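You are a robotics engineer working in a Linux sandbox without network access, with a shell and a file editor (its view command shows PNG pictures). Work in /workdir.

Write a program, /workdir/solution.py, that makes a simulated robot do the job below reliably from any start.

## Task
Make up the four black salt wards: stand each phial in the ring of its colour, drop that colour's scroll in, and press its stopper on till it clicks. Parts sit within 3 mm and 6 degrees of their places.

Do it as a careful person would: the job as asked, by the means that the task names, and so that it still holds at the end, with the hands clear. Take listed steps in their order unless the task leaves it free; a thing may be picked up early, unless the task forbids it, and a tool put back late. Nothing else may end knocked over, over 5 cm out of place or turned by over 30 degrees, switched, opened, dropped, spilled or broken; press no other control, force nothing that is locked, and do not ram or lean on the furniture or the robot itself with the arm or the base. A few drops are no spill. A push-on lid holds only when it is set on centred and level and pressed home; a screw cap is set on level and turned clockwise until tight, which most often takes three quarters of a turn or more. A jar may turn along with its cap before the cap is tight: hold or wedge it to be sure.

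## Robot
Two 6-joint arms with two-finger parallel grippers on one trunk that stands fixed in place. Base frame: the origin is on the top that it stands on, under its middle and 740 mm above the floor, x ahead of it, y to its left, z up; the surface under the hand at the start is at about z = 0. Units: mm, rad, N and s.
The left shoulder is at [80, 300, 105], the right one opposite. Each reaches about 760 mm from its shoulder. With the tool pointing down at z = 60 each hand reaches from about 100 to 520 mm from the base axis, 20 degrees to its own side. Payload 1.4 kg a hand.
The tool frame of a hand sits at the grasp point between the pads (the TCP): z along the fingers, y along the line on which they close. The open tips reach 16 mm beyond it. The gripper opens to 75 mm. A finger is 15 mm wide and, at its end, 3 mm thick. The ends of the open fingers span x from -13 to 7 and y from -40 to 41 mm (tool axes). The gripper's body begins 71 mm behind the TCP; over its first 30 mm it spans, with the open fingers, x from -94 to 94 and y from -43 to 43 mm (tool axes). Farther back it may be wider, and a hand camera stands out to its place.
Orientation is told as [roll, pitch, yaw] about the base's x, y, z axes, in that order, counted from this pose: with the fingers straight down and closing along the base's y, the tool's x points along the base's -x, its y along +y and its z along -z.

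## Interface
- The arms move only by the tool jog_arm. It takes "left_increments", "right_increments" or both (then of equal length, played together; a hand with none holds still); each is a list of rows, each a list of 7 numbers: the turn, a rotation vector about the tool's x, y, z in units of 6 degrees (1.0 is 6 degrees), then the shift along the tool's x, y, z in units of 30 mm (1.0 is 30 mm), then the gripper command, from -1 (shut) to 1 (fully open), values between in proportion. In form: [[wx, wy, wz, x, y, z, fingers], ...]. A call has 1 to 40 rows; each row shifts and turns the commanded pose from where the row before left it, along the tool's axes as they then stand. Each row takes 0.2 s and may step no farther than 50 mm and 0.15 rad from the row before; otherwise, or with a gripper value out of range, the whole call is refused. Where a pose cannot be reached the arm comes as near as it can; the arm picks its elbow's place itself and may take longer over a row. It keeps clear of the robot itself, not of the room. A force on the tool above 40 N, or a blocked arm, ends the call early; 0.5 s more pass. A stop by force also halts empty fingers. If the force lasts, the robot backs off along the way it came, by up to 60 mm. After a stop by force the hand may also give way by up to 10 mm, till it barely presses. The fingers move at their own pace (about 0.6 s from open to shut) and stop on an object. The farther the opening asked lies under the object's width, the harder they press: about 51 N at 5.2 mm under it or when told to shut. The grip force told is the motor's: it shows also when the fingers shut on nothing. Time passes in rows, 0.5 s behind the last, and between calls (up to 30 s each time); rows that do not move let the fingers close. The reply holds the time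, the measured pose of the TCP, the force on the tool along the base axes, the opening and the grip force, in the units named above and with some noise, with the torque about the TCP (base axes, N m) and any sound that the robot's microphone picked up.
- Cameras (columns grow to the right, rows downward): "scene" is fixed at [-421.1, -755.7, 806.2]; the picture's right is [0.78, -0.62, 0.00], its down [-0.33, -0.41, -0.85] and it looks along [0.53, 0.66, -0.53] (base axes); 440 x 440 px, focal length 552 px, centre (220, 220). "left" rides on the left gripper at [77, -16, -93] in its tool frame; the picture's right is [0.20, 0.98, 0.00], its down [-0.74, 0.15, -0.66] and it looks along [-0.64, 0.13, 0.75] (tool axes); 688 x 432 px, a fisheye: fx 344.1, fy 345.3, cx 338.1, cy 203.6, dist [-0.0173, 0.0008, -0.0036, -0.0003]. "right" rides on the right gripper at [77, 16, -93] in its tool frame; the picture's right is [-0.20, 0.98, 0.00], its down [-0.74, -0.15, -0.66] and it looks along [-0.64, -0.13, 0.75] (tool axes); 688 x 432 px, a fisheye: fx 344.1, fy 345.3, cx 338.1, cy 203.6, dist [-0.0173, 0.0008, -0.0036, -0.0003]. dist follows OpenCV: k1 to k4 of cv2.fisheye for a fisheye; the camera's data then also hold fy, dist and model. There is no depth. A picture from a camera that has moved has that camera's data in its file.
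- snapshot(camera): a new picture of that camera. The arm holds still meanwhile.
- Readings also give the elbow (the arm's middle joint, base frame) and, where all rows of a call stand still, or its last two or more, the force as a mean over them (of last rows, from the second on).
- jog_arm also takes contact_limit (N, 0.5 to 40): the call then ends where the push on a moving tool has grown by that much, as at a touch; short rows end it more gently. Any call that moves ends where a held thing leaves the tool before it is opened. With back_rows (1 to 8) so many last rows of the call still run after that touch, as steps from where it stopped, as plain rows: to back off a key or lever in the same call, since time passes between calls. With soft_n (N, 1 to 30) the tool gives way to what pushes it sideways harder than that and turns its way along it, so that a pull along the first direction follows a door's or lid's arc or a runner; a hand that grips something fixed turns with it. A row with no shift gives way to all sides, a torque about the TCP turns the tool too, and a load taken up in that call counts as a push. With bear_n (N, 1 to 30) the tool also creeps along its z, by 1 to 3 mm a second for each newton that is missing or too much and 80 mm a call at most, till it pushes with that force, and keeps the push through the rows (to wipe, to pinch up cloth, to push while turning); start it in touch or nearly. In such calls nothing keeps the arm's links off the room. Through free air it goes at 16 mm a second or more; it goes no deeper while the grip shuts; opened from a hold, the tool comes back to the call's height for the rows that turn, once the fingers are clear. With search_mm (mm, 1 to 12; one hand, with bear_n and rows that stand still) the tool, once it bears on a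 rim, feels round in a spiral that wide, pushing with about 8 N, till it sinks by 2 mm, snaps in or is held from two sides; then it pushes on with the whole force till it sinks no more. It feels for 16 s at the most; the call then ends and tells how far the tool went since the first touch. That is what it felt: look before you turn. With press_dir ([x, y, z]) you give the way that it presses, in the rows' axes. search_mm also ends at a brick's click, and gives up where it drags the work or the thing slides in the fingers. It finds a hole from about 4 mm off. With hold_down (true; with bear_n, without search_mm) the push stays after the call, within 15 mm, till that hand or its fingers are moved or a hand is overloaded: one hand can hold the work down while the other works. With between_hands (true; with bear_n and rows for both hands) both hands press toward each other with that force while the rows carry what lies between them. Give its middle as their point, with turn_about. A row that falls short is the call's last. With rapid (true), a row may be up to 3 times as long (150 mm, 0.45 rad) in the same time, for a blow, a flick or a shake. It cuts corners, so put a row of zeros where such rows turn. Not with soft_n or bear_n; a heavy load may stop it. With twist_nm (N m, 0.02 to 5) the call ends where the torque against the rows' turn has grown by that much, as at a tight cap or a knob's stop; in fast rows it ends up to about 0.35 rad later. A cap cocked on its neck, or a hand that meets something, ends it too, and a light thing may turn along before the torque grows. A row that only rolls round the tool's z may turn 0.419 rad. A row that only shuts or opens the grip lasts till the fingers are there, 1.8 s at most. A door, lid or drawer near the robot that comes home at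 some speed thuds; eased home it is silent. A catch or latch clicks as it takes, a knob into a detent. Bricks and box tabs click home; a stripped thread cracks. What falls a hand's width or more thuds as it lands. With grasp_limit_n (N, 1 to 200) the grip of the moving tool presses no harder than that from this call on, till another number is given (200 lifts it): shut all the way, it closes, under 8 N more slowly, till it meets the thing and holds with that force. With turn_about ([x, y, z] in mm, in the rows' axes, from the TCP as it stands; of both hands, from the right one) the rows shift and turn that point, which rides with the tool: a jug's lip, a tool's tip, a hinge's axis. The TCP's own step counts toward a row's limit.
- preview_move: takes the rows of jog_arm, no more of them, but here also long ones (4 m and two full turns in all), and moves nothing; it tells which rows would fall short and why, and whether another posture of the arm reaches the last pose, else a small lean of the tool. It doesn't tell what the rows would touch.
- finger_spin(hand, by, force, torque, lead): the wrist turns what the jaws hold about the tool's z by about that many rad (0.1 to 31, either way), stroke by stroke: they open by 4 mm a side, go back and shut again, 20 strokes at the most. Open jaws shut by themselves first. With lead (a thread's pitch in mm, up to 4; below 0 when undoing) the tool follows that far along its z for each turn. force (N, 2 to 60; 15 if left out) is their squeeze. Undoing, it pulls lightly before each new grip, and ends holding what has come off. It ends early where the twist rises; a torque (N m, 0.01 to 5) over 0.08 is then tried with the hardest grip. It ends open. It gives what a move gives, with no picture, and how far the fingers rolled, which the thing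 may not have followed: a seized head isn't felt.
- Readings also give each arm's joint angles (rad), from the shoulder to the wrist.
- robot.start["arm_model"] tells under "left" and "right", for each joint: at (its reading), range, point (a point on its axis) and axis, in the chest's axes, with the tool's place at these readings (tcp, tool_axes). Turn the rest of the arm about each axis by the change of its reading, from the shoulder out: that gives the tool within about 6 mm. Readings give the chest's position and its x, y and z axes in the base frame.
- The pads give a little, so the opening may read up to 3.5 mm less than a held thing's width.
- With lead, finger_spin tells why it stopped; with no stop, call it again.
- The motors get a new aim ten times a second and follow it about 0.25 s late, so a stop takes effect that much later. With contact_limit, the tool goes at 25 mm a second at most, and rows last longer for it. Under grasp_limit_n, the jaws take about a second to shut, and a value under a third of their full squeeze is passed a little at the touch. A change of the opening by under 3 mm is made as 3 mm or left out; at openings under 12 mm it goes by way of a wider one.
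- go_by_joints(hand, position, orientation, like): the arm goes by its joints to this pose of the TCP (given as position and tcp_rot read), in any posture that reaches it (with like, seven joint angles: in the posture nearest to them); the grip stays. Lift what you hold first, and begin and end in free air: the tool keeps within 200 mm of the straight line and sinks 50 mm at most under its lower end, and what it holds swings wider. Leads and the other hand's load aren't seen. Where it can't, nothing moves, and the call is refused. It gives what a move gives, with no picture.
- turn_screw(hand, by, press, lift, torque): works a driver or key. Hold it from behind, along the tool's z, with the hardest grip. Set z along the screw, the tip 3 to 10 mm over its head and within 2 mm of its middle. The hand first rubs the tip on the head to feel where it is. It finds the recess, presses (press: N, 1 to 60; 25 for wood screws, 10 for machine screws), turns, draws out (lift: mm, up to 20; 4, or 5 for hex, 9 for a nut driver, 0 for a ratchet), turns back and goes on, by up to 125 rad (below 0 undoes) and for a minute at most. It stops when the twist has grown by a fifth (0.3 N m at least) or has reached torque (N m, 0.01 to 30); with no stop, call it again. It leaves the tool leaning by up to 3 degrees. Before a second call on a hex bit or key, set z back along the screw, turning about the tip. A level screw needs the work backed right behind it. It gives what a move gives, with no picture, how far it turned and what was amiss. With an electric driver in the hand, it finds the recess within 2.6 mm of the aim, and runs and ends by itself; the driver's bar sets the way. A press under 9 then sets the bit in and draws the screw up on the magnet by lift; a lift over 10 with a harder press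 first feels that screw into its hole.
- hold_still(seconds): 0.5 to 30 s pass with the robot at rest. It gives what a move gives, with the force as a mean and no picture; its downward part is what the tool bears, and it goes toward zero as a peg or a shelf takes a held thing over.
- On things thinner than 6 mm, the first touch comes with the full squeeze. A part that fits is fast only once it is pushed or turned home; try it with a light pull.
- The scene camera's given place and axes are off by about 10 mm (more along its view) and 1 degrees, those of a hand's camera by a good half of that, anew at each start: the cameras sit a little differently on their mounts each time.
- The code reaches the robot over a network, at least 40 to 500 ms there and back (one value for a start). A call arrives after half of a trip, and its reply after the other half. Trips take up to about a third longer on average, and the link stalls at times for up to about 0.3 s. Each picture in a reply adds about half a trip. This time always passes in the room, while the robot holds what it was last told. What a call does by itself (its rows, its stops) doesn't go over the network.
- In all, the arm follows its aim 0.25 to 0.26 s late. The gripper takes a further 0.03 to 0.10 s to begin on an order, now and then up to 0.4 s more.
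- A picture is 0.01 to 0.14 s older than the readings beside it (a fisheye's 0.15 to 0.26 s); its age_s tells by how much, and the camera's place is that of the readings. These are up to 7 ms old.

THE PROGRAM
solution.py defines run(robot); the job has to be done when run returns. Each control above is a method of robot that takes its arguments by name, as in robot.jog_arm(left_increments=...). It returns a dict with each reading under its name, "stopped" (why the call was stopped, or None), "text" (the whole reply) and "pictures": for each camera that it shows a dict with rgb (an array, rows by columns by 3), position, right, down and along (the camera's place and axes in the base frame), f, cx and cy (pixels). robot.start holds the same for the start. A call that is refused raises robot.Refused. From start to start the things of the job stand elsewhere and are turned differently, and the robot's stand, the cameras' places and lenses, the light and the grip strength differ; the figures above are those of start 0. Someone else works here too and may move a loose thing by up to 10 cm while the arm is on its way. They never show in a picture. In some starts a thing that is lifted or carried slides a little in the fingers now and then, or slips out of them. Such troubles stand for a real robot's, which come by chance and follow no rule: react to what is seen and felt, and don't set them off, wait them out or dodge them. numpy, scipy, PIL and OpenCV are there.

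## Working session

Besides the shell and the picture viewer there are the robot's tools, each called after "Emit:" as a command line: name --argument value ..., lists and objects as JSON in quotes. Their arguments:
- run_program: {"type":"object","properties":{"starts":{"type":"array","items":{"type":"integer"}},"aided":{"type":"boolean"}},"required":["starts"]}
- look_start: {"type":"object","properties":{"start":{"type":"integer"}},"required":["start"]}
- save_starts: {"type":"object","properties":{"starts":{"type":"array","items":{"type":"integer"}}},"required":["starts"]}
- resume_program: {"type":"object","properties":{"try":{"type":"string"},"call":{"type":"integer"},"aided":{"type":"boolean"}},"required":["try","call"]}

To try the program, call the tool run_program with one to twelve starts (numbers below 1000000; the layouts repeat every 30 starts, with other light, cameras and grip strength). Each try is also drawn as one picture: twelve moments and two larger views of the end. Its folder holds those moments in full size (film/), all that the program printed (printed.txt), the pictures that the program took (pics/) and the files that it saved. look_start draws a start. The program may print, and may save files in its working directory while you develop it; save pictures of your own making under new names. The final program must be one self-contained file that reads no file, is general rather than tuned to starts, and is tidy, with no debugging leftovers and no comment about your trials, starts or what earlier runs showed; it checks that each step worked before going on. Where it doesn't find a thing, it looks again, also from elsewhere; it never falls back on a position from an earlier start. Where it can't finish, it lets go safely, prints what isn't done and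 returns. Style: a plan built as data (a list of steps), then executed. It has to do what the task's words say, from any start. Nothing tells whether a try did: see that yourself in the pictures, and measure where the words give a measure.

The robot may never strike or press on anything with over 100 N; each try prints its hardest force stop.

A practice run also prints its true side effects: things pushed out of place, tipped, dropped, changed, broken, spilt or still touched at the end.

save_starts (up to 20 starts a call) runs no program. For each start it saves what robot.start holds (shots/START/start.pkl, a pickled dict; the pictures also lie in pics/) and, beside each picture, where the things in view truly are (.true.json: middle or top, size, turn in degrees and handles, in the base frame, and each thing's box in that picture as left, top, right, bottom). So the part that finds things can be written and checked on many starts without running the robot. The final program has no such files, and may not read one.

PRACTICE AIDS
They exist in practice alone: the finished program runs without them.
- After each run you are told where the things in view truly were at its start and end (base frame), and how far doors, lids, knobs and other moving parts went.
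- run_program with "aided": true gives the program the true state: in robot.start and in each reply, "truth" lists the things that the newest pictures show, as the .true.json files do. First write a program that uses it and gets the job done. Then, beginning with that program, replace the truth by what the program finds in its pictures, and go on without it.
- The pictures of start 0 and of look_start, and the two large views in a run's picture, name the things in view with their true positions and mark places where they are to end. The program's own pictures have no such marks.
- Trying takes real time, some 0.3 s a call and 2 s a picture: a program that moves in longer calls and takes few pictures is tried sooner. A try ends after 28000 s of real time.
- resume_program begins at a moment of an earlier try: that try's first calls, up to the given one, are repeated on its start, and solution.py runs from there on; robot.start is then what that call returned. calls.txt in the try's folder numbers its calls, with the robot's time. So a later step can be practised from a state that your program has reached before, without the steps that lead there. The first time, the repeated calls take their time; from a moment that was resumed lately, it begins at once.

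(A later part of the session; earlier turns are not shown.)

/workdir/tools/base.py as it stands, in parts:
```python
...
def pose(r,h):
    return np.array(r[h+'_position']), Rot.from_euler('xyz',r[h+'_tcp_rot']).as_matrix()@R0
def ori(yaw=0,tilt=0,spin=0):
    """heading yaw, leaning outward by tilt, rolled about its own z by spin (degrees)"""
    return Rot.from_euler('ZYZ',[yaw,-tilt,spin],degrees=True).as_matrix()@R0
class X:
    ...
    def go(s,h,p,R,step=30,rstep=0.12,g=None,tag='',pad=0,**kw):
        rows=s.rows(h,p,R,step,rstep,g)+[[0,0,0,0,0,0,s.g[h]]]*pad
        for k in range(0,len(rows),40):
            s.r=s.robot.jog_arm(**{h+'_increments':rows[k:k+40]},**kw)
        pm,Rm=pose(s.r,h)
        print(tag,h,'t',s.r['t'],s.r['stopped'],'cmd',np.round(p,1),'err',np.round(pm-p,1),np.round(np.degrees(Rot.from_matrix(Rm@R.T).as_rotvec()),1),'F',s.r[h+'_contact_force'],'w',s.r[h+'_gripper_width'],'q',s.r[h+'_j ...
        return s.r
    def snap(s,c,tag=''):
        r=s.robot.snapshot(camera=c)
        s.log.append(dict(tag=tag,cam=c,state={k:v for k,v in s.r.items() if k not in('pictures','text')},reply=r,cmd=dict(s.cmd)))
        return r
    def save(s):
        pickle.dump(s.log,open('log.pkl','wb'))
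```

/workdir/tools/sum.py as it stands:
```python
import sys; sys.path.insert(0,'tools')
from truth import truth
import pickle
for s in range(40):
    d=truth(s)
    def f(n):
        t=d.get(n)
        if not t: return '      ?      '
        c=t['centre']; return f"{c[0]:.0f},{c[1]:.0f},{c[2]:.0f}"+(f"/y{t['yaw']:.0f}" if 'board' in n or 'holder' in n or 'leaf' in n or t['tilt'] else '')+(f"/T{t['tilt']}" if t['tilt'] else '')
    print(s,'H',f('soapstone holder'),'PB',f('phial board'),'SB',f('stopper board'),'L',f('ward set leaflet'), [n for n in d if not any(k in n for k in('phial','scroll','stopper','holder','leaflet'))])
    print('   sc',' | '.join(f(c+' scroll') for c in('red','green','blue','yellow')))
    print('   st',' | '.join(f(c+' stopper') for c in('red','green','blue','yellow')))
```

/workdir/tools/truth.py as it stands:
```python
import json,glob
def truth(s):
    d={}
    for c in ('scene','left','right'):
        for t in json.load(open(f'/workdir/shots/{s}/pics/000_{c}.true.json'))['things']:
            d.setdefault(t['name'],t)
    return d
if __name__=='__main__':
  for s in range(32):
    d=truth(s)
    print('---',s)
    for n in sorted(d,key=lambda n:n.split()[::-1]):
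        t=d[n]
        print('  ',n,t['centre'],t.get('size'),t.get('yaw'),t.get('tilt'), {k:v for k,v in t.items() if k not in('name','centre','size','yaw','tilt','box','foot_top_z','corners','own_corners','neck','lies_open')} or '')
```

Emit:
run_program --starts '[0]' --aided true

```text
start 0: the program ran to its end; ended at 89 s after 65 calls; force stops 0; side effects: none; picture: runs/005_start0/film.png
truly, at the start (base frame, mm): soapstone holder middle [338.0, 138.0, 16.0], turned -5.0 degrees; green phial middle [381.0, 440.0, 54.0], turned -92.0 degrees; green scroll middle [445.0, -171.0, 36.0], turned 102.0 degrees; yellow phial middle [249.0, 444.0, 54.0], turned -92.0 degrees; yellow scroll middle [410.0, -274.0, 18.0], turned 116.0 degrees; red phial middle [444.0, 348.0, 54.0], turned -92.0 degrees; red scroll middle [188.0, -72.0, 18.0], turned 101.0 degrees; blue phial middle [312.0, 352.0, 54.0], turned -92.0 degrees; blue scroll middle [341.0, -46.0, 18.0], turned -17.0 degrees; green stopper middle [519.0, -170.0, 13.0], turned -74.0 degrees; yellow stopper middle [449.0, -113.0, 30.0], turned 59.0 degrees; red stopper middle [342.0, -232.0, 30.0], turned -147.0 degrees; phial board middle [348.0, 401.0, 9.0], turned -92.0 degrees; stopper board middle [360.0, -159.0, 9.0], turned -90.0 degrees; ward set leaflet middle [612.0, 151.0, 133.0], turned -91.0 degrees; purple t-shirt middle [190.0, -490.0, 26.0], its own corners (two of the hem, then the upper outer ends) [[102.0, -443.0, 2.0], [218.0, -561.0, 2.0], [237.0, -539.0, 16.0], [168.0, -416.0, 1.0]], the middle of its top edge [297.0, -554.0, 8.0], 20% lying open
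truly, at the end (base frame, mm): soapstone holder middle [338.0, 138.0, 16.0], turned -5.0 degrees; green phial middle [381.0, 440.0, 54.0], turned -92.0 degrees; green scroll middle [445.0, -171.0, 36.0], turned 102.0 degrees; yellow phial middle [249.0, 444.0, 54.0], turned -92.0 degrees; yellow scroll middle [410.0, -274.0, 18.0], turned 116.0 degrees; red phial middle [444.0, 348.0, 54.0], turned -92.0 degrees; red scroll middle [188.0, -72.0, 18.0], turned 101.0 degrees; blue phial middle [312.0, 352.0, 54.0], turned -92.0 degrees; blue scroll middle [341.0, -46.0, 18.0], turned -17.0 degrees; green stopper middle [519.0, -170.0, 13.0], turned -74.0 degrees; yellow stopper middle [449.0, -113.0, 30.0], turned 59.0 degrees; red stopper middle [342.0, -232.0, 30.0], turned -147.0 degrees; blue stopper middle [183.0, -178.0, 12.0], turned 97.0 degrees; stopper board middle [360.0, -159.0, 9.0], turned -90.0 degrees; phial board middle [348.0, 401.0, 9.0], turned -92.0 degrees; ward set leaflet middle [612.0, 151.0, 133.0], turned -91.0 degrees
 q [0.642, 0.286, 0.0, 1.73, 1.134, 1.573, -0.922]
 left t 47.5 None cmd [330 140 150] err [-0.5  0.2 -3.4] [ 0.2  0.7 -0.4] F [-0.1, 0.4, -0.5] w 75.1 q [0.534, 0.096, 0.0, 1.625, 1.169, 1.569, 0.005]
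 left t 50.4 None cmd [380 296 150] err [-2.4 -0.9 -0.6] [ 0.1  0.3 -0.5] F [-1.0, -1.0, 0.0] w 75.1 q [0.017, 0.026, 0.0, 1.7, 1.072, 1.576, 0.007]
 right t 52.6 None cmd [ 350 -250  130] err [ 1.7 -0.3 -1.4] [ 0.2  0.8 -0.6] F [1.4, -1.0, 1.7] w 75.1 q [0.166, 0.106, 0.0, 1.682, 1.19, 1.567, 0.003]
 right t 54.8 None cmd [ 420 -200  130] err [-0.9 -1.4  2.1] [ 0.4 -0.6 -0.2] F [-0.4, -1.1, 0.4] w 75.1 q [0.267, 0.389, 0.0, 1.316, 1.251, 1.569, 0.007]
 right t 56.9 None cmd [ 450 -170  110] err [ 1.6 -1.   1.6] [ 0.6 -0.8  0.2] F [-0.8, -0.2, -0.1] w 75.1 q [0.314, 0.555, 0.0, 1.152, 1.244, 1.574, 0.049]
 right t 59.1 None cmd [ 500 -180   90] err [ 0.6  0.8 -3.7] [-0.2  0.7 -0.1] F [0.4, -0.3, 0.9] w 75.1 q [0.269, 0.499, 0.0, 1.365, 0.853, 1.574, 0.007]
 right t 61.5 None cmd [ 400 -130  100] err [ 0.  -2.1  0.8] [ 0.2 -0.4 -0.1] F [-0.2, -1.4, 0.3] w 75.1 q [0.456, 0.606, 0.0, 1.129, 1.401, 1.571, 0.023]
 right t 63.6 None cmd [ 350 -100  100] err [ 0.8 -0.9 -2.7] [-0.4  0.7  0.2] F [0.9, 0.5, -0.1] w 75.1 q [0.592, 0.503, 0.0, 1.306, 1.346, 1.571, 0.066]
 right t 66.0 None cmd [ 260 -120  100] err [ 0.7 -0.7 -1.4] [-0.2  0.4 -0.5] F [-0.1, 0.1, -0.7] w 75.1 q [0.723, 0.168, 0.0, 1.751, 1.232, 1.569, 0.033]
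 right t 69.3 None cmd [ 240 -150  100] err [ 1.4 -0.7 -0.3] [-0.2  0.3 -0.8] F [0.6, -0.1, 0.5] w 75.1 q [0.815, -0.012, 0.0, 1.939, 1.222, 1.569, -0.742]
 right t 74.2 None cmd [ 300 -170  100] err [-1.3  0.3  0.2] [ 0.  -0.3  0.5] F [-0.1, 0.4, -0.7] w 75.1 q [0.391, 0.12, 0.0, 1.796, 1.222, 1.571, 0.733]
 right t 77.6 None cmd [350 -50 120] err [-0.1 -3.3  0. ] [-0.2 -0.2 -1. ] F [-1.3, -0.2, -0.1] w 75.1 q [0.709, 0.344, 0.0, 1.429, 1.107, 1.583, 0.024]
 right t 80.0 None cmd [340  60 130] err [ 1.1 -0.7  4.2] [ 0.1  0.  -0. ] F [-0.1, -0.7, 1.4] w 75.1 q [0.911, 0.396, 0.0, 1.353, 0.866, 1.59, 0.035]
 right t 82.3 None cmd [340 130 130] err [ 2.3 -1.9  1.1] [-0.3  0.2 -0.4] F [0.2, -0.2, -0.1] w 75.1 q [0.995, 0.403, 0.0, 1.466, 0.494, 1.599, 0.03]
 right t 84.9 None cmd [340   0 150] err [-0.2  0.4 -4.8] [-0.6  0.6  0.1] F [-0.2, 0.4, -0.7] w 75.1 q [0.824, 0.314, 0.0, 1.393, 1.014, 1.587, 0.035]
 right t 88.3 None cmd [ 350 -250  130] err [2.  1.2 0.3] [ 0.2 -0.3 -0.1] F [-0.2, 0.1, -0.1] w 75.1 q [0.173, 0.093, 0.0, 1.693, 1.176, 1.567, 0.0]
```

```bash
cd /workdir; ls runs/005_start0; head -3 runs/005_start0/printed.txt | cut -c1-900; python3 -c "
import pickle
from PIL import Image
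L=pickle.load(open('runs/005_start0/log.pkl','rb'))
im=Image.new('RGB',(688*2,432*3))
for i,k in enumerate([2,3,6,10,12,14]):
    im.paste(Image.fromarray(L[k]['reply']['pictures'][L[k]['cam']]['rgb']),(688*(i%2),432*(i//2)))
im.save('v/a.png')
im=Image.new('RGB',(688*2,432*3))
for i,k in enumerate([21,22,24,25,29,30]):
    im.paste(Image.fromarray(L[k]['reply']['pictures'][L[k]['cam']]['rgb']),(688*(i%2),432*(i//2)))
im.save('v/b.png')
"
```

```text
calls.txt
film
film.png
log.pkl
pics
printed.txt
solution.py
dict_keys(['stopped', 'text', 'taken', 'truth', 'pictures']) taken [{'name': 'soapstone holder', 'centre': [338.0, 138.0, 16.0], 'size': [224.0, 68.0, 32.0], 'yaw': -5.0, 'tilt': 0, 'foot_top_z': [0.0, 32.0]}, {'name': 'green phial', 'centre': [381.0, 440.0, 54.0], 'size': [25.0, 25.0, 100.0], 'yaw': -92.0, 'tilt': 0, 'foot_top_z': [4.0, 104.0]}, {'name': 'green scroll', 'centre': [445.0, -171.0, 36.0], 'size': [16.0, 16.0, 36.0], 'yaw': 102.0, 'tilt': 0, 'foot_top_z': [18.0, 54.0]}, {'name': 'yellow phial', 'centre': [249.0, 444.0, 54.0], 'size': [25.0, 25.0, 100.0], 'yaw': -92.0, 'tilt': 0, 'foot_top_z': [4.0, 104.0]}, {'name': 'yellow scroll', 'centre': [410.0, -274.0, 18.0], 'size': [16.0, 16.0, 36.0], 'yaw': 116.0, 'tilt': 0, 'foot_top_z': [0.0, 36.0]}, {'name': 'red phial', 'centre': [444.0, 348.0, 54.0], 'size': [25.0, 25.0, 100.0], 'yaw': -92.0, 'tilt': 0, 'foot_top_z': [4.0, 104
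 left t 2.3 None cmd [380 296 150] err [ 0.5  0.4 -0.5] [-0.2  0.7  0. ] F [0.3, 0.3, -0.5] w 75.1 q [0.01, 0.044, 0.0, 1.681, 1.08, 1.571, 0.01]
 left t 4.4 None cmd [330 300 150] err [ 3.3 -1.1 -0.2] [ 0.  -0.2  0. ] F [1.0, -0.8, -0.8] w 75.1 q [0.003, -0.07, 0.0, 1.782, 1.164, 1.571, 0.005]
```

View /workdir/v/a.png

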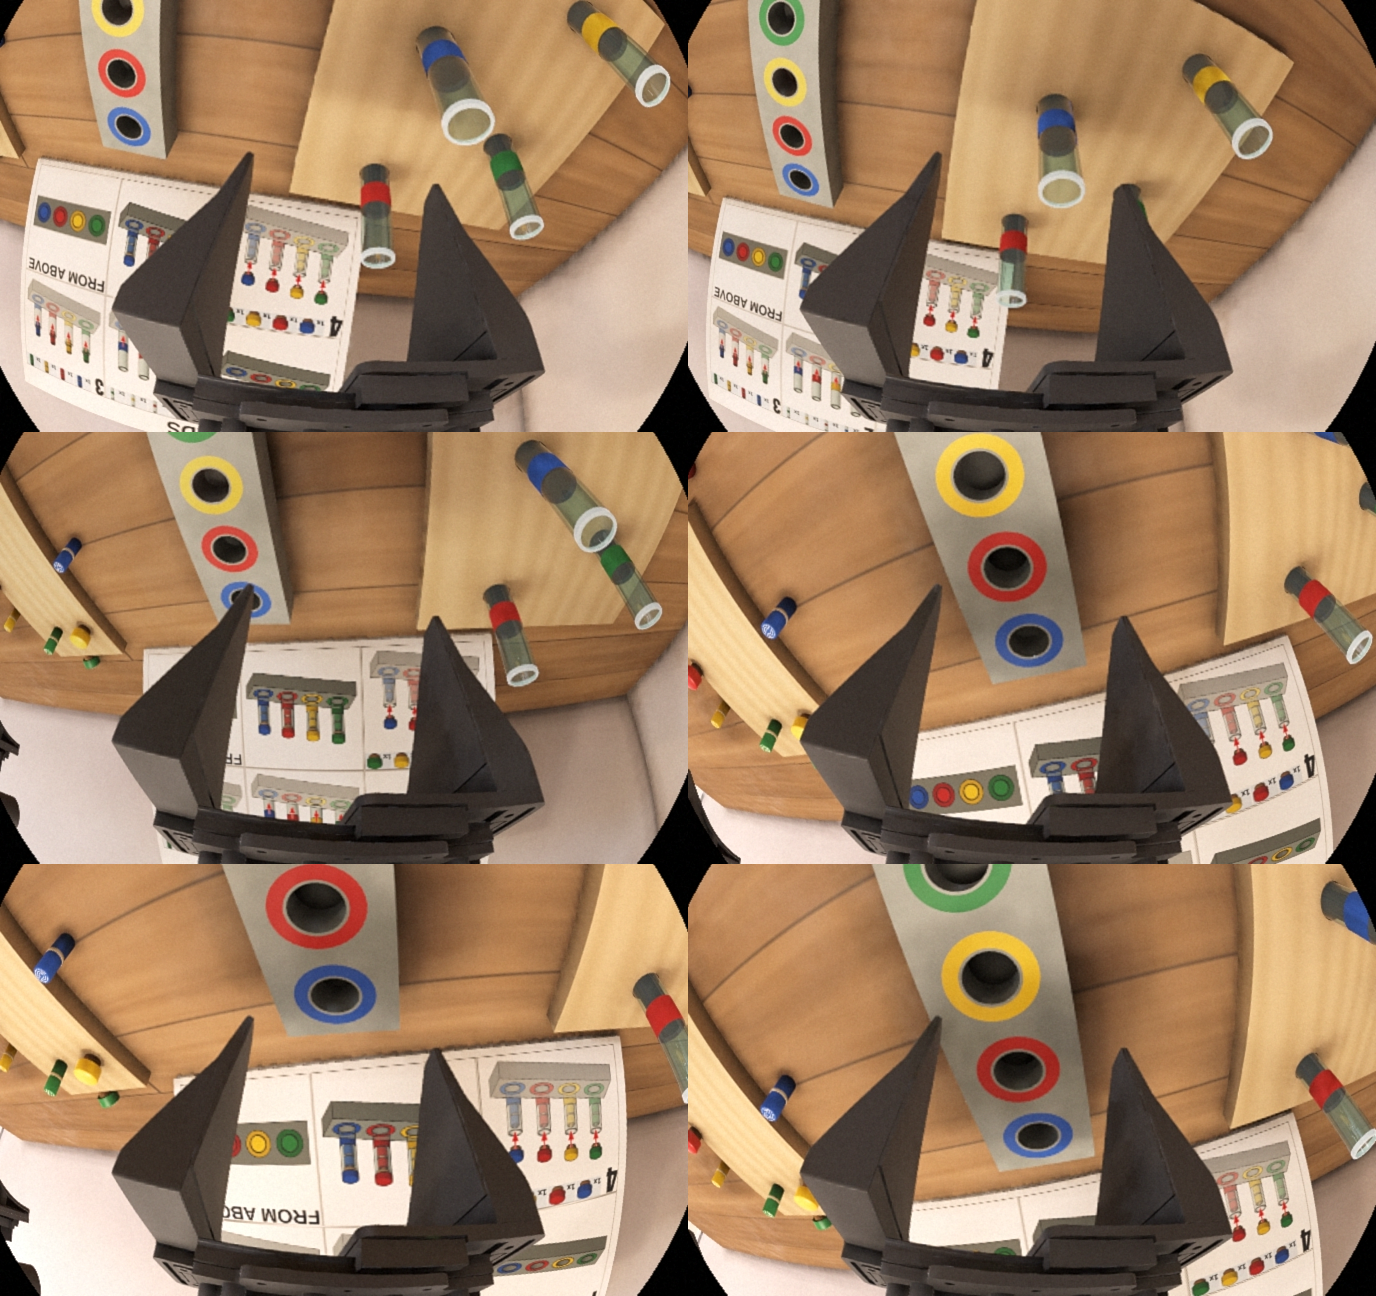

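View /workdir/v/b.png

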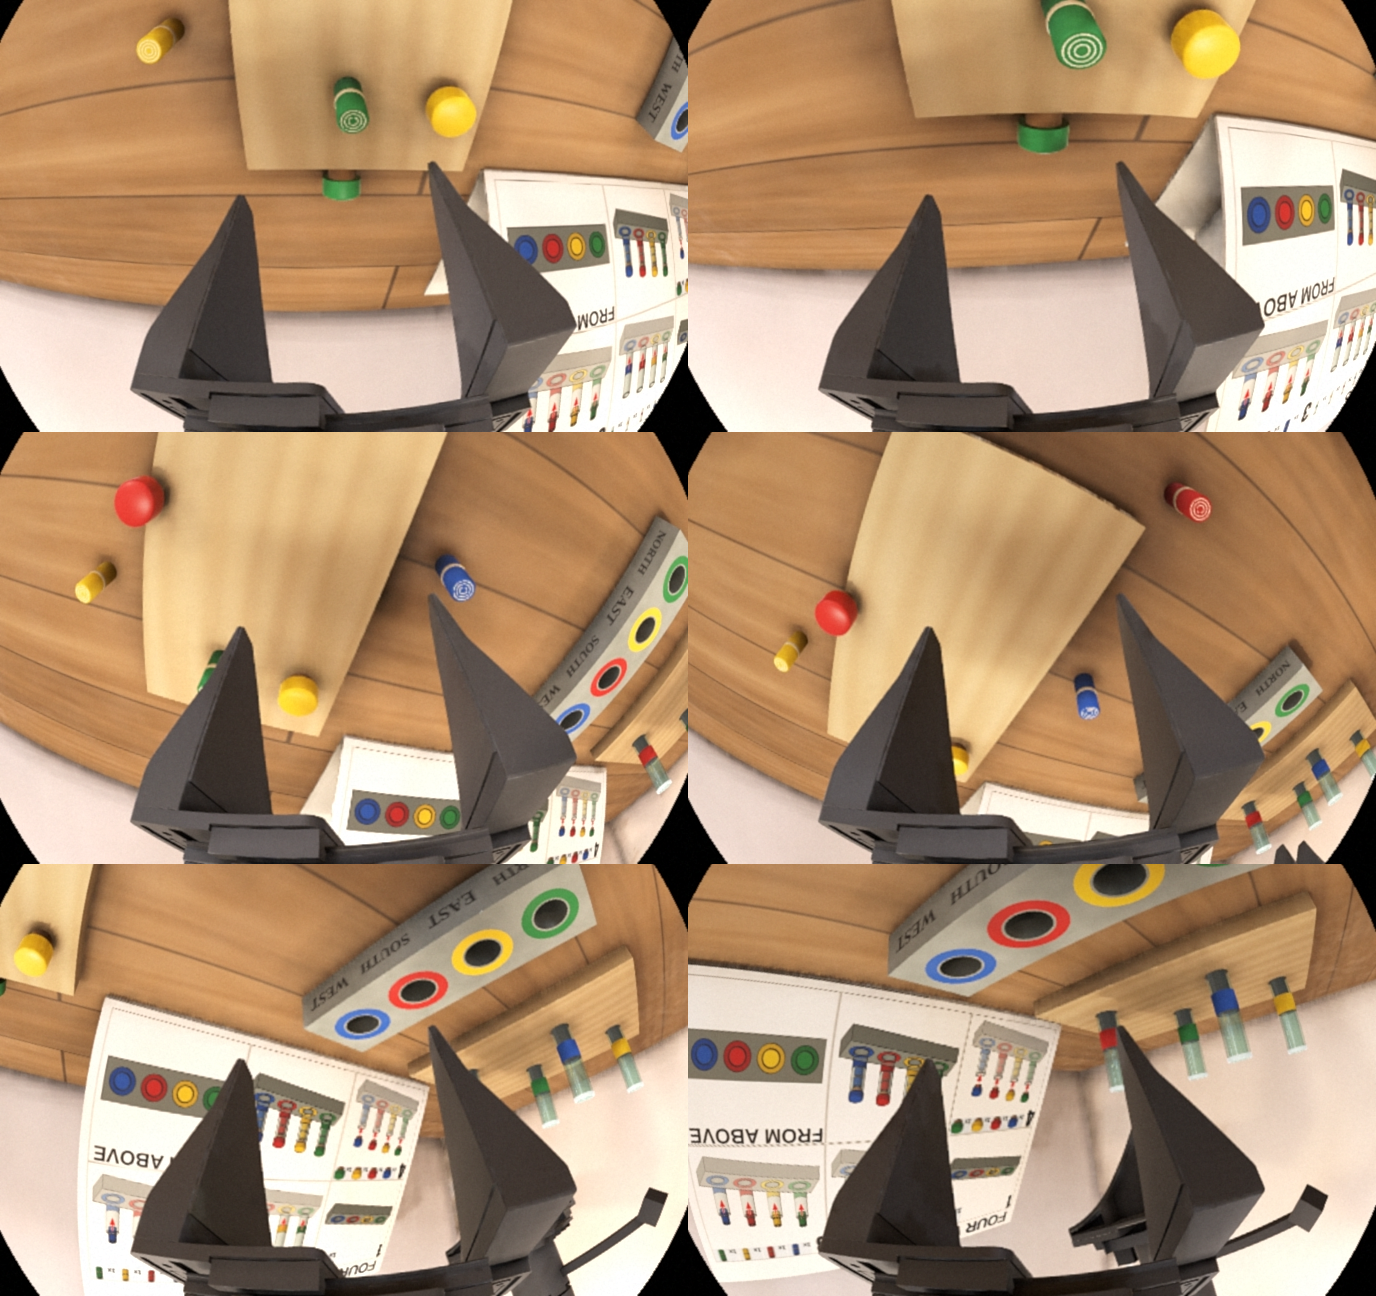

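```bash
cd /workdir
python3 -c "
from PIL import Image
im=Image.new('RGB',(344*5,216*8))
for s in range(20):
  for j,c in enumerate(('left','right')):
    i=s*2+j
    im.paste(Image.open(f'shots/{s+20}/pics/000_{c}.png').resize((344,216),Image.LANCZOS),(344*(i%5),216*(i//5)))
im.save('v/a.png')
import pickle
for s in range(0,40,4):
    p=pickle.load(open(f'shots/{s}/start.pkl','rb'))['pictures']
    for c in ('left','right'): print(s,c,p[c]['f'],p[c]['fy'],p[c]['cx'],p[c]['cy'],p[c]['dist'],p[c]['rgb'].shape)
"
```

```text
0 left 344.1 345.3 338.1 203.6 [-0.0173  0.0008 -0.0036 -0.0003] (432, 688, 3)
0 right 344.1 345.3 338.1 203.6 [-0.0173  0.0008 -0.0036 -0.0003] (432, 688, 3)
4 left 344.1 345.3 338.1 203.6 [-0.0173  0.0008 -0.0036 -0.0003] (432, 688, 3)
4 right 344.1 345.3 338.1 203.6 [-0.0173  0.0008 -0.0036 -0.0003] (432, 688, 3)
8 left 344.1 345.3 338.1 203.6 [-0.0173  0.0008 -0.0036 -0.0003] (432, 688, 3)
8 right 344.1 345.3 338.1 203.6 [-0.0173  0.0008 -0.0036 -0.0003] (432, 688, 3)
12 left 344.1 345.3 338.1 203.6 [-0.0173  0.0008 -0.0036 -0.0003] (432, 688, 3)
12 right 344.1 345.3 338.1 203.6 [-0.0173  0.0008 -0.0036 -0.0003] (432, 688, 3)
16 left 344.1 345.3 338.1 203.6 [-0.0173  0.0008 -0.0036 -0.0003] (432, 688, 3)
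16 right 344.1 345.3 338.1 203.6 [-0.0173  0.0008 -0.0036 -0.0003] (432, 688, 3)
20 left 344.1 345.3 338.1 203.6 [-0.0173  0.0008 -0.0036 -0.0003] (432, 688, 3)
20 right 344.1 345.3 338.1 203.6 [-0.0173  0.0008 -0.0036 -0.0003] (432, 688, 3)
24 left 344.1 345.3 338.1 203.6 [-0.0173  0.0008 -0.0036 -0.0003] (432, 688, 3)
24 right 344.1 345.3 338.1 203.6 [-0.0173  0.0008 -0.0036 -0.0003] (432, 688, 3)
28 left 344.1 345.3 338.1 203.6 [-0.0173  0.0008 -0.0036 -0.0003] (432, 688, 3)
28 right 344.1 345.3 338.1 203.6 [-0.0173  0.0008 -0.0036 -0.0003] (432, 688, 3)
32 left 344.1 345.3 338.1 203.6 [-0.0173  0.0008 -0.0036 -0.0003] (432, 688, 3)
32 right 344.1 345.3 338.1 203.6 [-0.0173  0.0008 -0.0036 -0.0003] (432, 688, 3)
36 left 344.1 345.3 338.1 203.6 [-0.0173  0.0008 -0.0036 -0.0003] (432, 688, 3)
36 right 344.1 345.3 338.1 203.6 [-0.0173  0.0008 -0.0036 -0.0003] (432, 688, 3)
```

View /workdir/v/a.png

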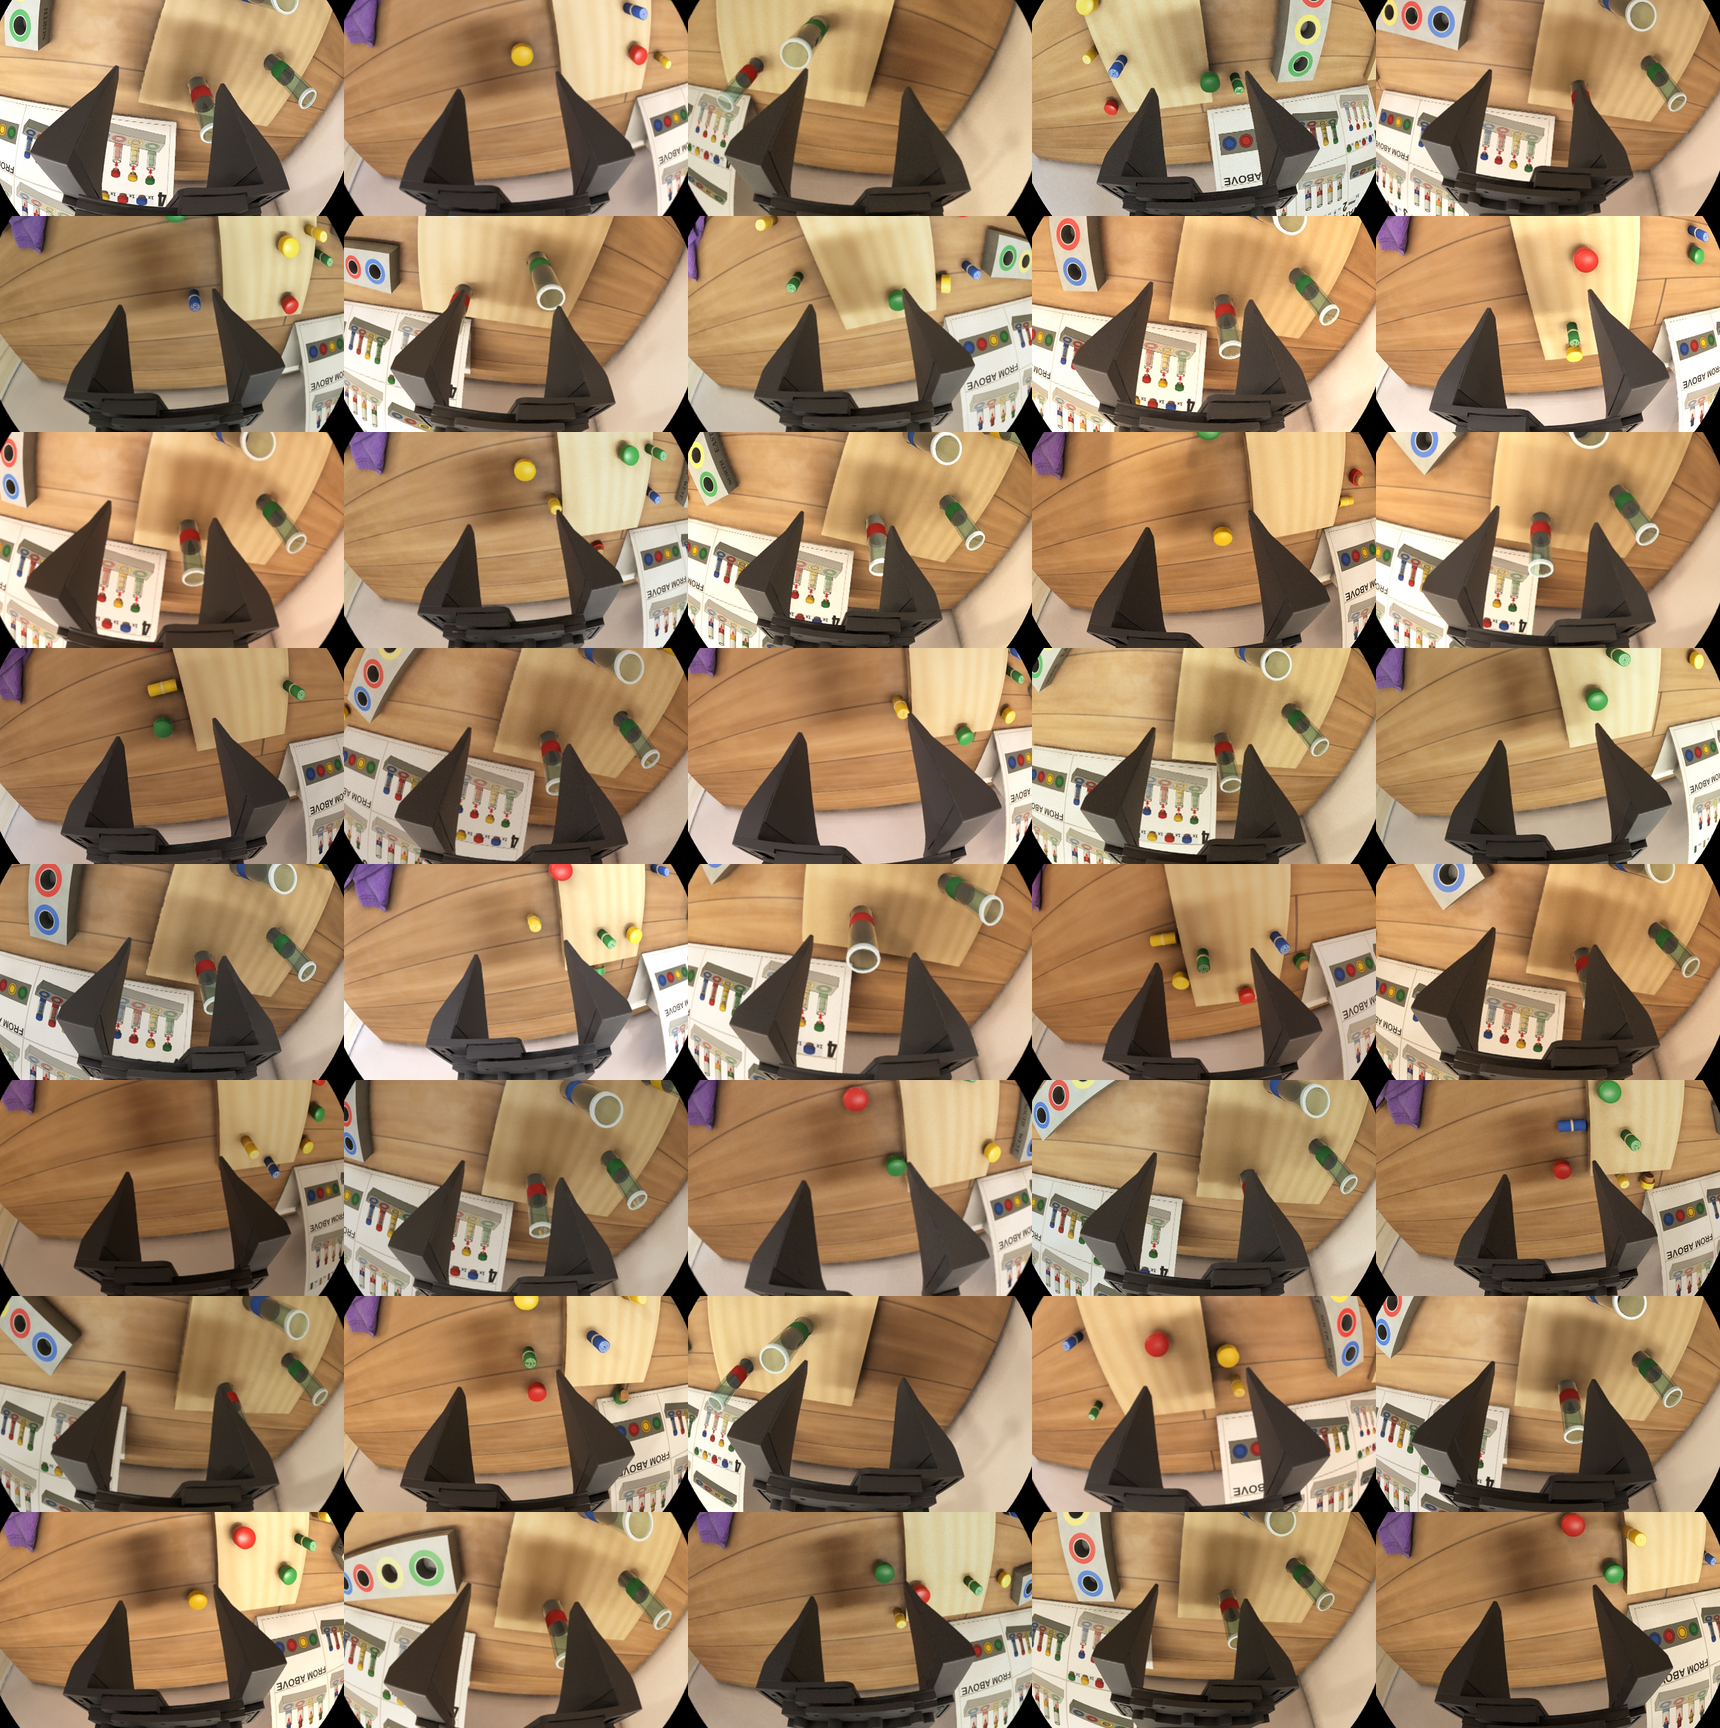

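```bash
cd /workdir && cat > tools/t1.py <<'E'
import sys; sys.path.insert(0,'tools')
from base import *
import cv2
A=[]
for s in range(40):
    r=pickle.load(open(f'shots/{s}/start.pkl','rb'))
    row=[]
    for h in('left','right'):
        p,R=pose(r,h); c=r['pictures'][h]
        Rc=np.stack([c['right'],c['down'],c['along']],1)
        row+= [*(R.T@(c['position']-p)),*Rot.from_matrix(R.T@Rc).as_euler('xyz',degrees=True)]
    m=r['arm_model']['right']; P=np.array(m['point'])
    row+=[np.linalg.norm(P[3]-P[1]),np.linalg.norm(P[4]-P[3]),np.linalg.norm(P[5]-P[4]),np.linalg.norm(P[6]-P[5]),np.linalg.norm(P[6]-m['tcp']),*P[0],*r['chest position'],r['right_position'][2],r['left_position'][2]]
    A.append(row)
A=np.array(A); np.set_printoptions(precision=1,suppress=True,linewidth=200)
print(A[:6]);print(A.mean(0));print(A.std(0));print(A.min(0));print(A.max(0))
L=pickle.load(open('runs/005_start0/log.pkl','rb'))
for e in L[1:8]:
    h=e['cam'];p,R=pose(e['state'],h); c=e['reply']['pictures'][h]
    Rc=np.stack([c['right'],c['down'],c['along']],1)
    print(R.T@(c['position']-p),Rot.from_matrix(R.T@Rc).as_euler('xyz',degrees=True),c['age_s'])
from PIL import Image
def crop(k,box,z=5): return Image.fromarray(L[k]['reply']['pictures'][L[k]['cam']]['rgb']).crop(box).resize(((box[2]-box[0])*z,(box[3]-box[1])*z),Image.BICUBIC)
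im=Image.new('RGB',(1500,1200))
im.paste(crop(2,(400,10,520,160)),(0,0)); im.paste(crop(14,(230,50,380,250),4),(600,0)); im.paste(crop(22,(310,0,560,170),3),(0,750)); im.paste(crop(12,(220,140,280,200),5),(1200,0)); im.paste(crop(12,(410,170,470,230),5),(1200,300))
im.paste(crop(6,(470,140,560,260),3),(800,800))
im.save('v/a.png')
E
python3 tools/t1.py
```

```text
[[  77.5  -15.8  -93.9  -40.9    0.1   78.2   77.3   14.6  -92.9  -40.9    0.1  101.7  264.1  252.2   83.9   53.   138.2   60.  -300.   -40.9   -0.1   -0.   104.9  128.   109.1]
 [  77.3  -15.7  -93.9  -41.1   -0.    78.2   77.4   14.3  -93.   -41.1    0.1  101.8  264.1  252.2   83.9   53.   138.1   60.  -300.   -40.9   -0.1   -0.   104.9  120.   115.4]
 [  77.7  -15.9  -93.8  -41.1    0.    78.1   77.3   14.4  -92.9  -41.1    0.1  101.6  264.   252.3   83.9   53.   138.1   60.  -300.   -40.9   -0.    -0.   104.9  127.8  109.8]
 [  77.8  -15.7  -93.8  -41.    -0.    78.3   77.2   14.4  -92.9  -41.1    0.   101.7  264.   252.2   83.9   53.   138.2   60.  -300.   -40.9   -0.    -0.   104.9  120.2  115.3]
 [  77.9  -15.6  -93.8  -41.    -0.    78.3   77.1   14.7  -93.1  -41.     0.   101.7  264.   252.2   83.9   52.9  138.2   60.  -300.   -40.9    0.1    0.1  105.   119.   111.1]
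 [  77.6  -15.5  -93.7  -41.     0.1   78.3   77.5   14.1  -92.8  -41.     0.   101.7  264.   252.2   83.9   53.   138.1   60.  -300.   -40.9   -0.2   -0.   105.   120.1  115.3]]
[  77.8  -15.7  -93.8  -41.     0.    78.3   77.2   14.4  -92.9  -41.1    0.   101.7  264.   252.2   83.9   53.   138.2   60.  -300.   -40.9   -0.    -0.   105.   121.8  115.5]
[0.3 0.2 0.3 0.1 0.1 0.1 0.5 0.2 0.6 0.1 0.1 0.1 0.  0.  0.  0.  0.  0.  0.  0.  0.1 0.1 0.1 3.1 5.3]
[  77.3  -16.   -94.3  -41.2   -0.1   78.1   73.9   13.8  -93.3  -41.2   -0.1  101.6  264.   252.2   83.8   52.9  138.1   60.  -300.   -40.9   -0.2   -0.3  104.8  118.6  105.8]
[  79.7  -15.4  -92.   -40.9    0.1   78.4   77.5   14.8  -89.3  -40.9    0.1  101.9  264.1  252.3   84.    53.1  138.3   60.  -300.   -40.9    0.2    0.2  105.2  128.   128.1]
[ 77.6 -15.7 -93.9] [-41.    0.1  78.3] 0.169
[ 77.7 -15.8 -94. ] [-40.9   0.1  78.2] 0.167
[ 77.6 -15.6 -93.7] [-41.    0.1  78.3] 0.165
[ 77.8 -15.8 -93.6] [-41.    0.1  78.3] 0.186
[ 77.9 -15.6 -93.6] [-41.    0.1  78.3] 0.173
[ 77.8 -15.8 -93.5] [-41.    0.1  78.3] 0.167
[ 77.7 -15.9 -93.6] [-40.9   0.1  78.3] 0.165
```

View /workdir/v/a.png

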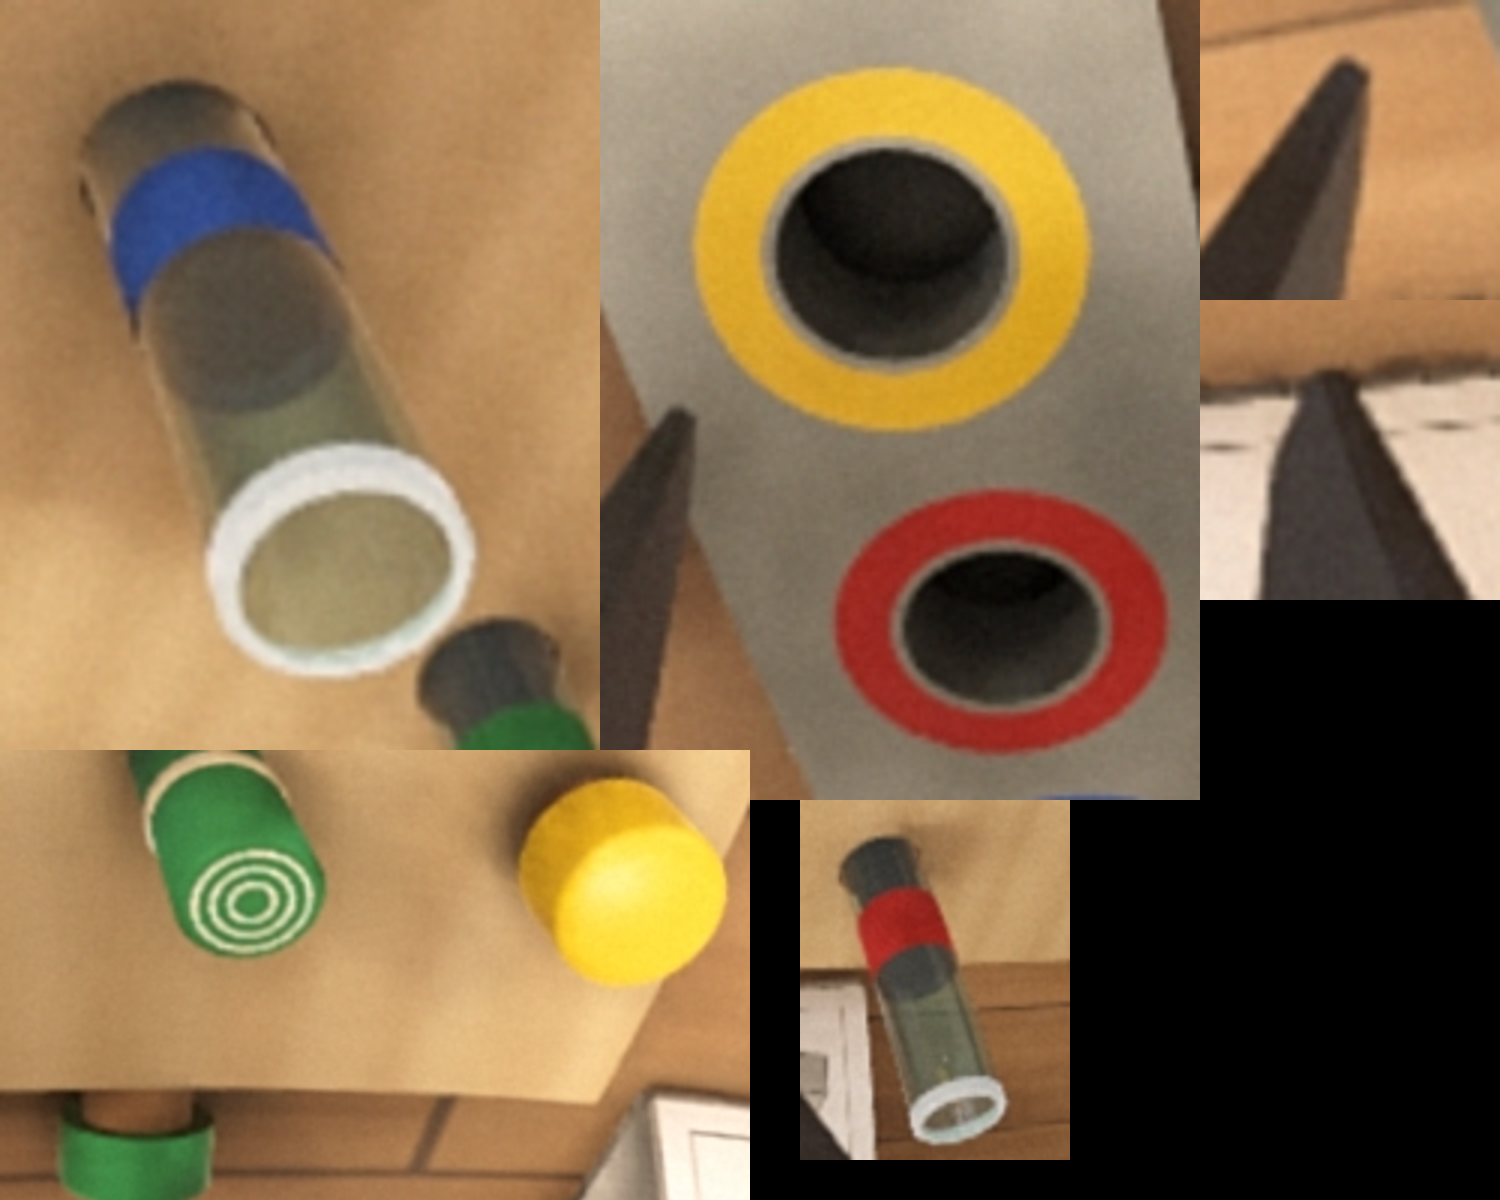

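```bash
cd /workdir && sed -i 's/^        print(tag,h,/        log(tag,h,/' tools/base.py && cat >> tools/base.py <<'E'
def log(*a):
    with open('log.txt','a') as f: print(*a,file=f)
E
cat tools/base.py > solution.py; cat >> solution.py <<'E'
def run(robot):
    x=X(robot)
    try:
        x.go('left',[380,296,150],ori(0,20))
        x.go('right',[330,-200,130],ori(20,5))
        x.go('left',[280,130,150],ori(-80,35),pad=2)
        for yaw in (0,45,90,135,-45):
            x.go('right',[280,-30,110],ori(yaw,0),pad=2); x.snap('left',f'yaw{yaw}')
            if yaw in(0,90):
                for g in (0.3,-0.3,-1,1):
                    x.go('right',[280,-30,110],ori(yaw,0),g=g,pad=5); x.snap('left',f'yaw{yaw} g{g}'); x.snap('right',f'own g{g}')
        x.go('right',[280,-30,110],ori(45,0),pad=2); x.snap('scene')
        x.go('left',[280,200,150],ori(-70,45),pad=2); x.snap('left')
        x.go('right',[280,-30,110],ori(0,0),pad=2); x.snap('left')
        x.go('right',[280,-30,110],ori(90,0),pad=2); x.snap('left')
    finally:
        x.save()
E
```

```text
(no output)
```

Emit:
run_program --starts '[0]'

```text
start 0: the program ran to its end; ended at 61 s after 45 calls; force stops 0; side effects: none; picture: runs/006_start0/film.png
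truly, at the start (base frame, mm): soapstone holder middle [338.0, 138.0, 16.0], turned -5.0 degrees; green phial middle [381.0, 440.0, 54.0], turned -92.0 degrees; green scroll middle [445.0, -171.0, 36.0], turned 102.0 degrees; yellow phial middle [249.0, 444.0, 54.0], turned -92.0 degrees; yellow scroll middle [410.0, -274.0, 18.0], turned 116.0 degrees; red phial middle [444.0, 348.0, 54.0], turned -92.0 degrees; red scroll middle [188.0, -72.0, 18.0], turned 101.0 degrees; blue phial middle [312.0, 352.0, 54.0], turned -92.0 degrees; blue scroll middle [341.0, -46.0, 18.0], turned -17.0 degrees; green stopper middle [519.0, -170.0, 13.0], turned -74.0 degrees; yellow stopper middle [449.0, -113.0, 30.0], turned 59.0 degrees; red stopper middle [342.0, -232.0, 30.0], turned -147.0 degrees; phial board middle [348.0, 401.0, 9.0], turned -92.0 degrees; stopper board middle [360.0, -159.0, 9.0], turned -90.0 degrees; ward set leaflet middle [612.0, 151.0, 133.0], turned -91.0 degrees; purple t-shirt middle [190.0, -490.0, 26.0], its own corners (two of the hem, then the upper outer ends) [[102.0, -443.0, 2.0], [218.0, -561.0, 2.0], [237.0, -539.0, 16.0], [168.0, -416.0, 1.0]], the middle of its top edge [297.0, -554.0, 8.0], 20% lying open
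truly, at the end (base frame, mm): soapstone holder middle [338.0, 138.0, 16.0], turned -5.0 degrees; green phial middle [381.0, 440.0, 54.0], turned -92.0 degrees; green scroll middle [445.0, -171.0, 36.0], turned 102.0 degrees; yellow phial middle [249.0, 444.0, 54.0], turned -92.0 degrees; yellow scroll middle [410.0, -274.0, 18.0], turned 116.0 degrees; red phial middle [444.0, 348.0, 54.0], turned -92.0 degrees; red scroll middle [188.0, -72.0, 18.0], turned 101.0 degrees; blue phial middle [312.0, 352.0, 54.0], turned -92.0 degrees; blue scroll middle [341.0, -46.0, 18.0], turned -17.0 degrees; green stopper middle [519.0, -170.0, 13.0], turned -74.0 degrees; yellow stopper middle [449.0, -113.0, 30.0], turned 59.0 degrees; red stopper middle [342.0, -232.0, 30.0], turned -147.0 degrees; blue stopper middle [183.0, -178.0, 12.0], turned 97.0 degrees; stopper board middle [360.0, -159.0, 9.0], turned -90.0 degrees; phial board middle [348.0, 401.0, 9.0], turned -92.0 degrees; ward set leaflet middle [612.0, 151.0, 133.0], turned -91.0 degrees
```

```bash
cd /workdir; python3 -c "
import pickle
from PIL import Image
L=pickle.load(open('runs/006_start0/log.pkl','rb'))
print([(i,e['tag'],e['cam'],e['state']['right_gripper_width']) for i,e in enumerate(L)])
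im=Image.new('RGB',(688*2,432*4))
for i,k in enumerate([0,5,10,15,9,19,23,6]):
    im.paste(Image.fromarray(L[k]['reply']['pictures'][L[k]['cam']]['rgb']).rotate(180),(688*(i%2),432*(i//2)))
im.save('v/a.png')
"
```

```text
[(0, 'yaw0', 'left', 75.1), (1, 'yaw0 g0.3', 'left', 48.9), (2, 'own g0.3', 'right', 48.9), (3, 'yaw0 g-0.3', 'left', 25.9), (4, 'own g-0.3', 'right', 25.9), (5, 'yaw0 g-1', 'left', 0.0), (6, 'own g-1', 'right', 0.0), (7, 'yaw0 g1', 'left', 75.1), (8, 'own g1', 'right', 75.1), (9, 'yaw45', 'left', 75.1), (10, 'yaw90', 'left', 75.1), (11, 'yaw90 g0.3', 'left', 48.9), (12, 'own g0.3', 'right', 48.9), (13, 'yaw90 g-0.3', 'left', 25.9), (14, 'own g-0.3', 'right', 25.9), (15, 'yaw90 g-1', 'left', 0.0), (16, 'own g-1', 'right', 0.0), (17, 'yaw90 g1', 'left', 75.1), (18, 'own g1', 'right', 75.1), (19, 'yaw135', 'left', 75.1), (20, 'yaw-45', 'left', 75.1), (21, '', 'scene', 75.1), (22, '', 'left', 75.1), (23, '', 'left', 75.1), (24, '', 'left', 75.1)]
```

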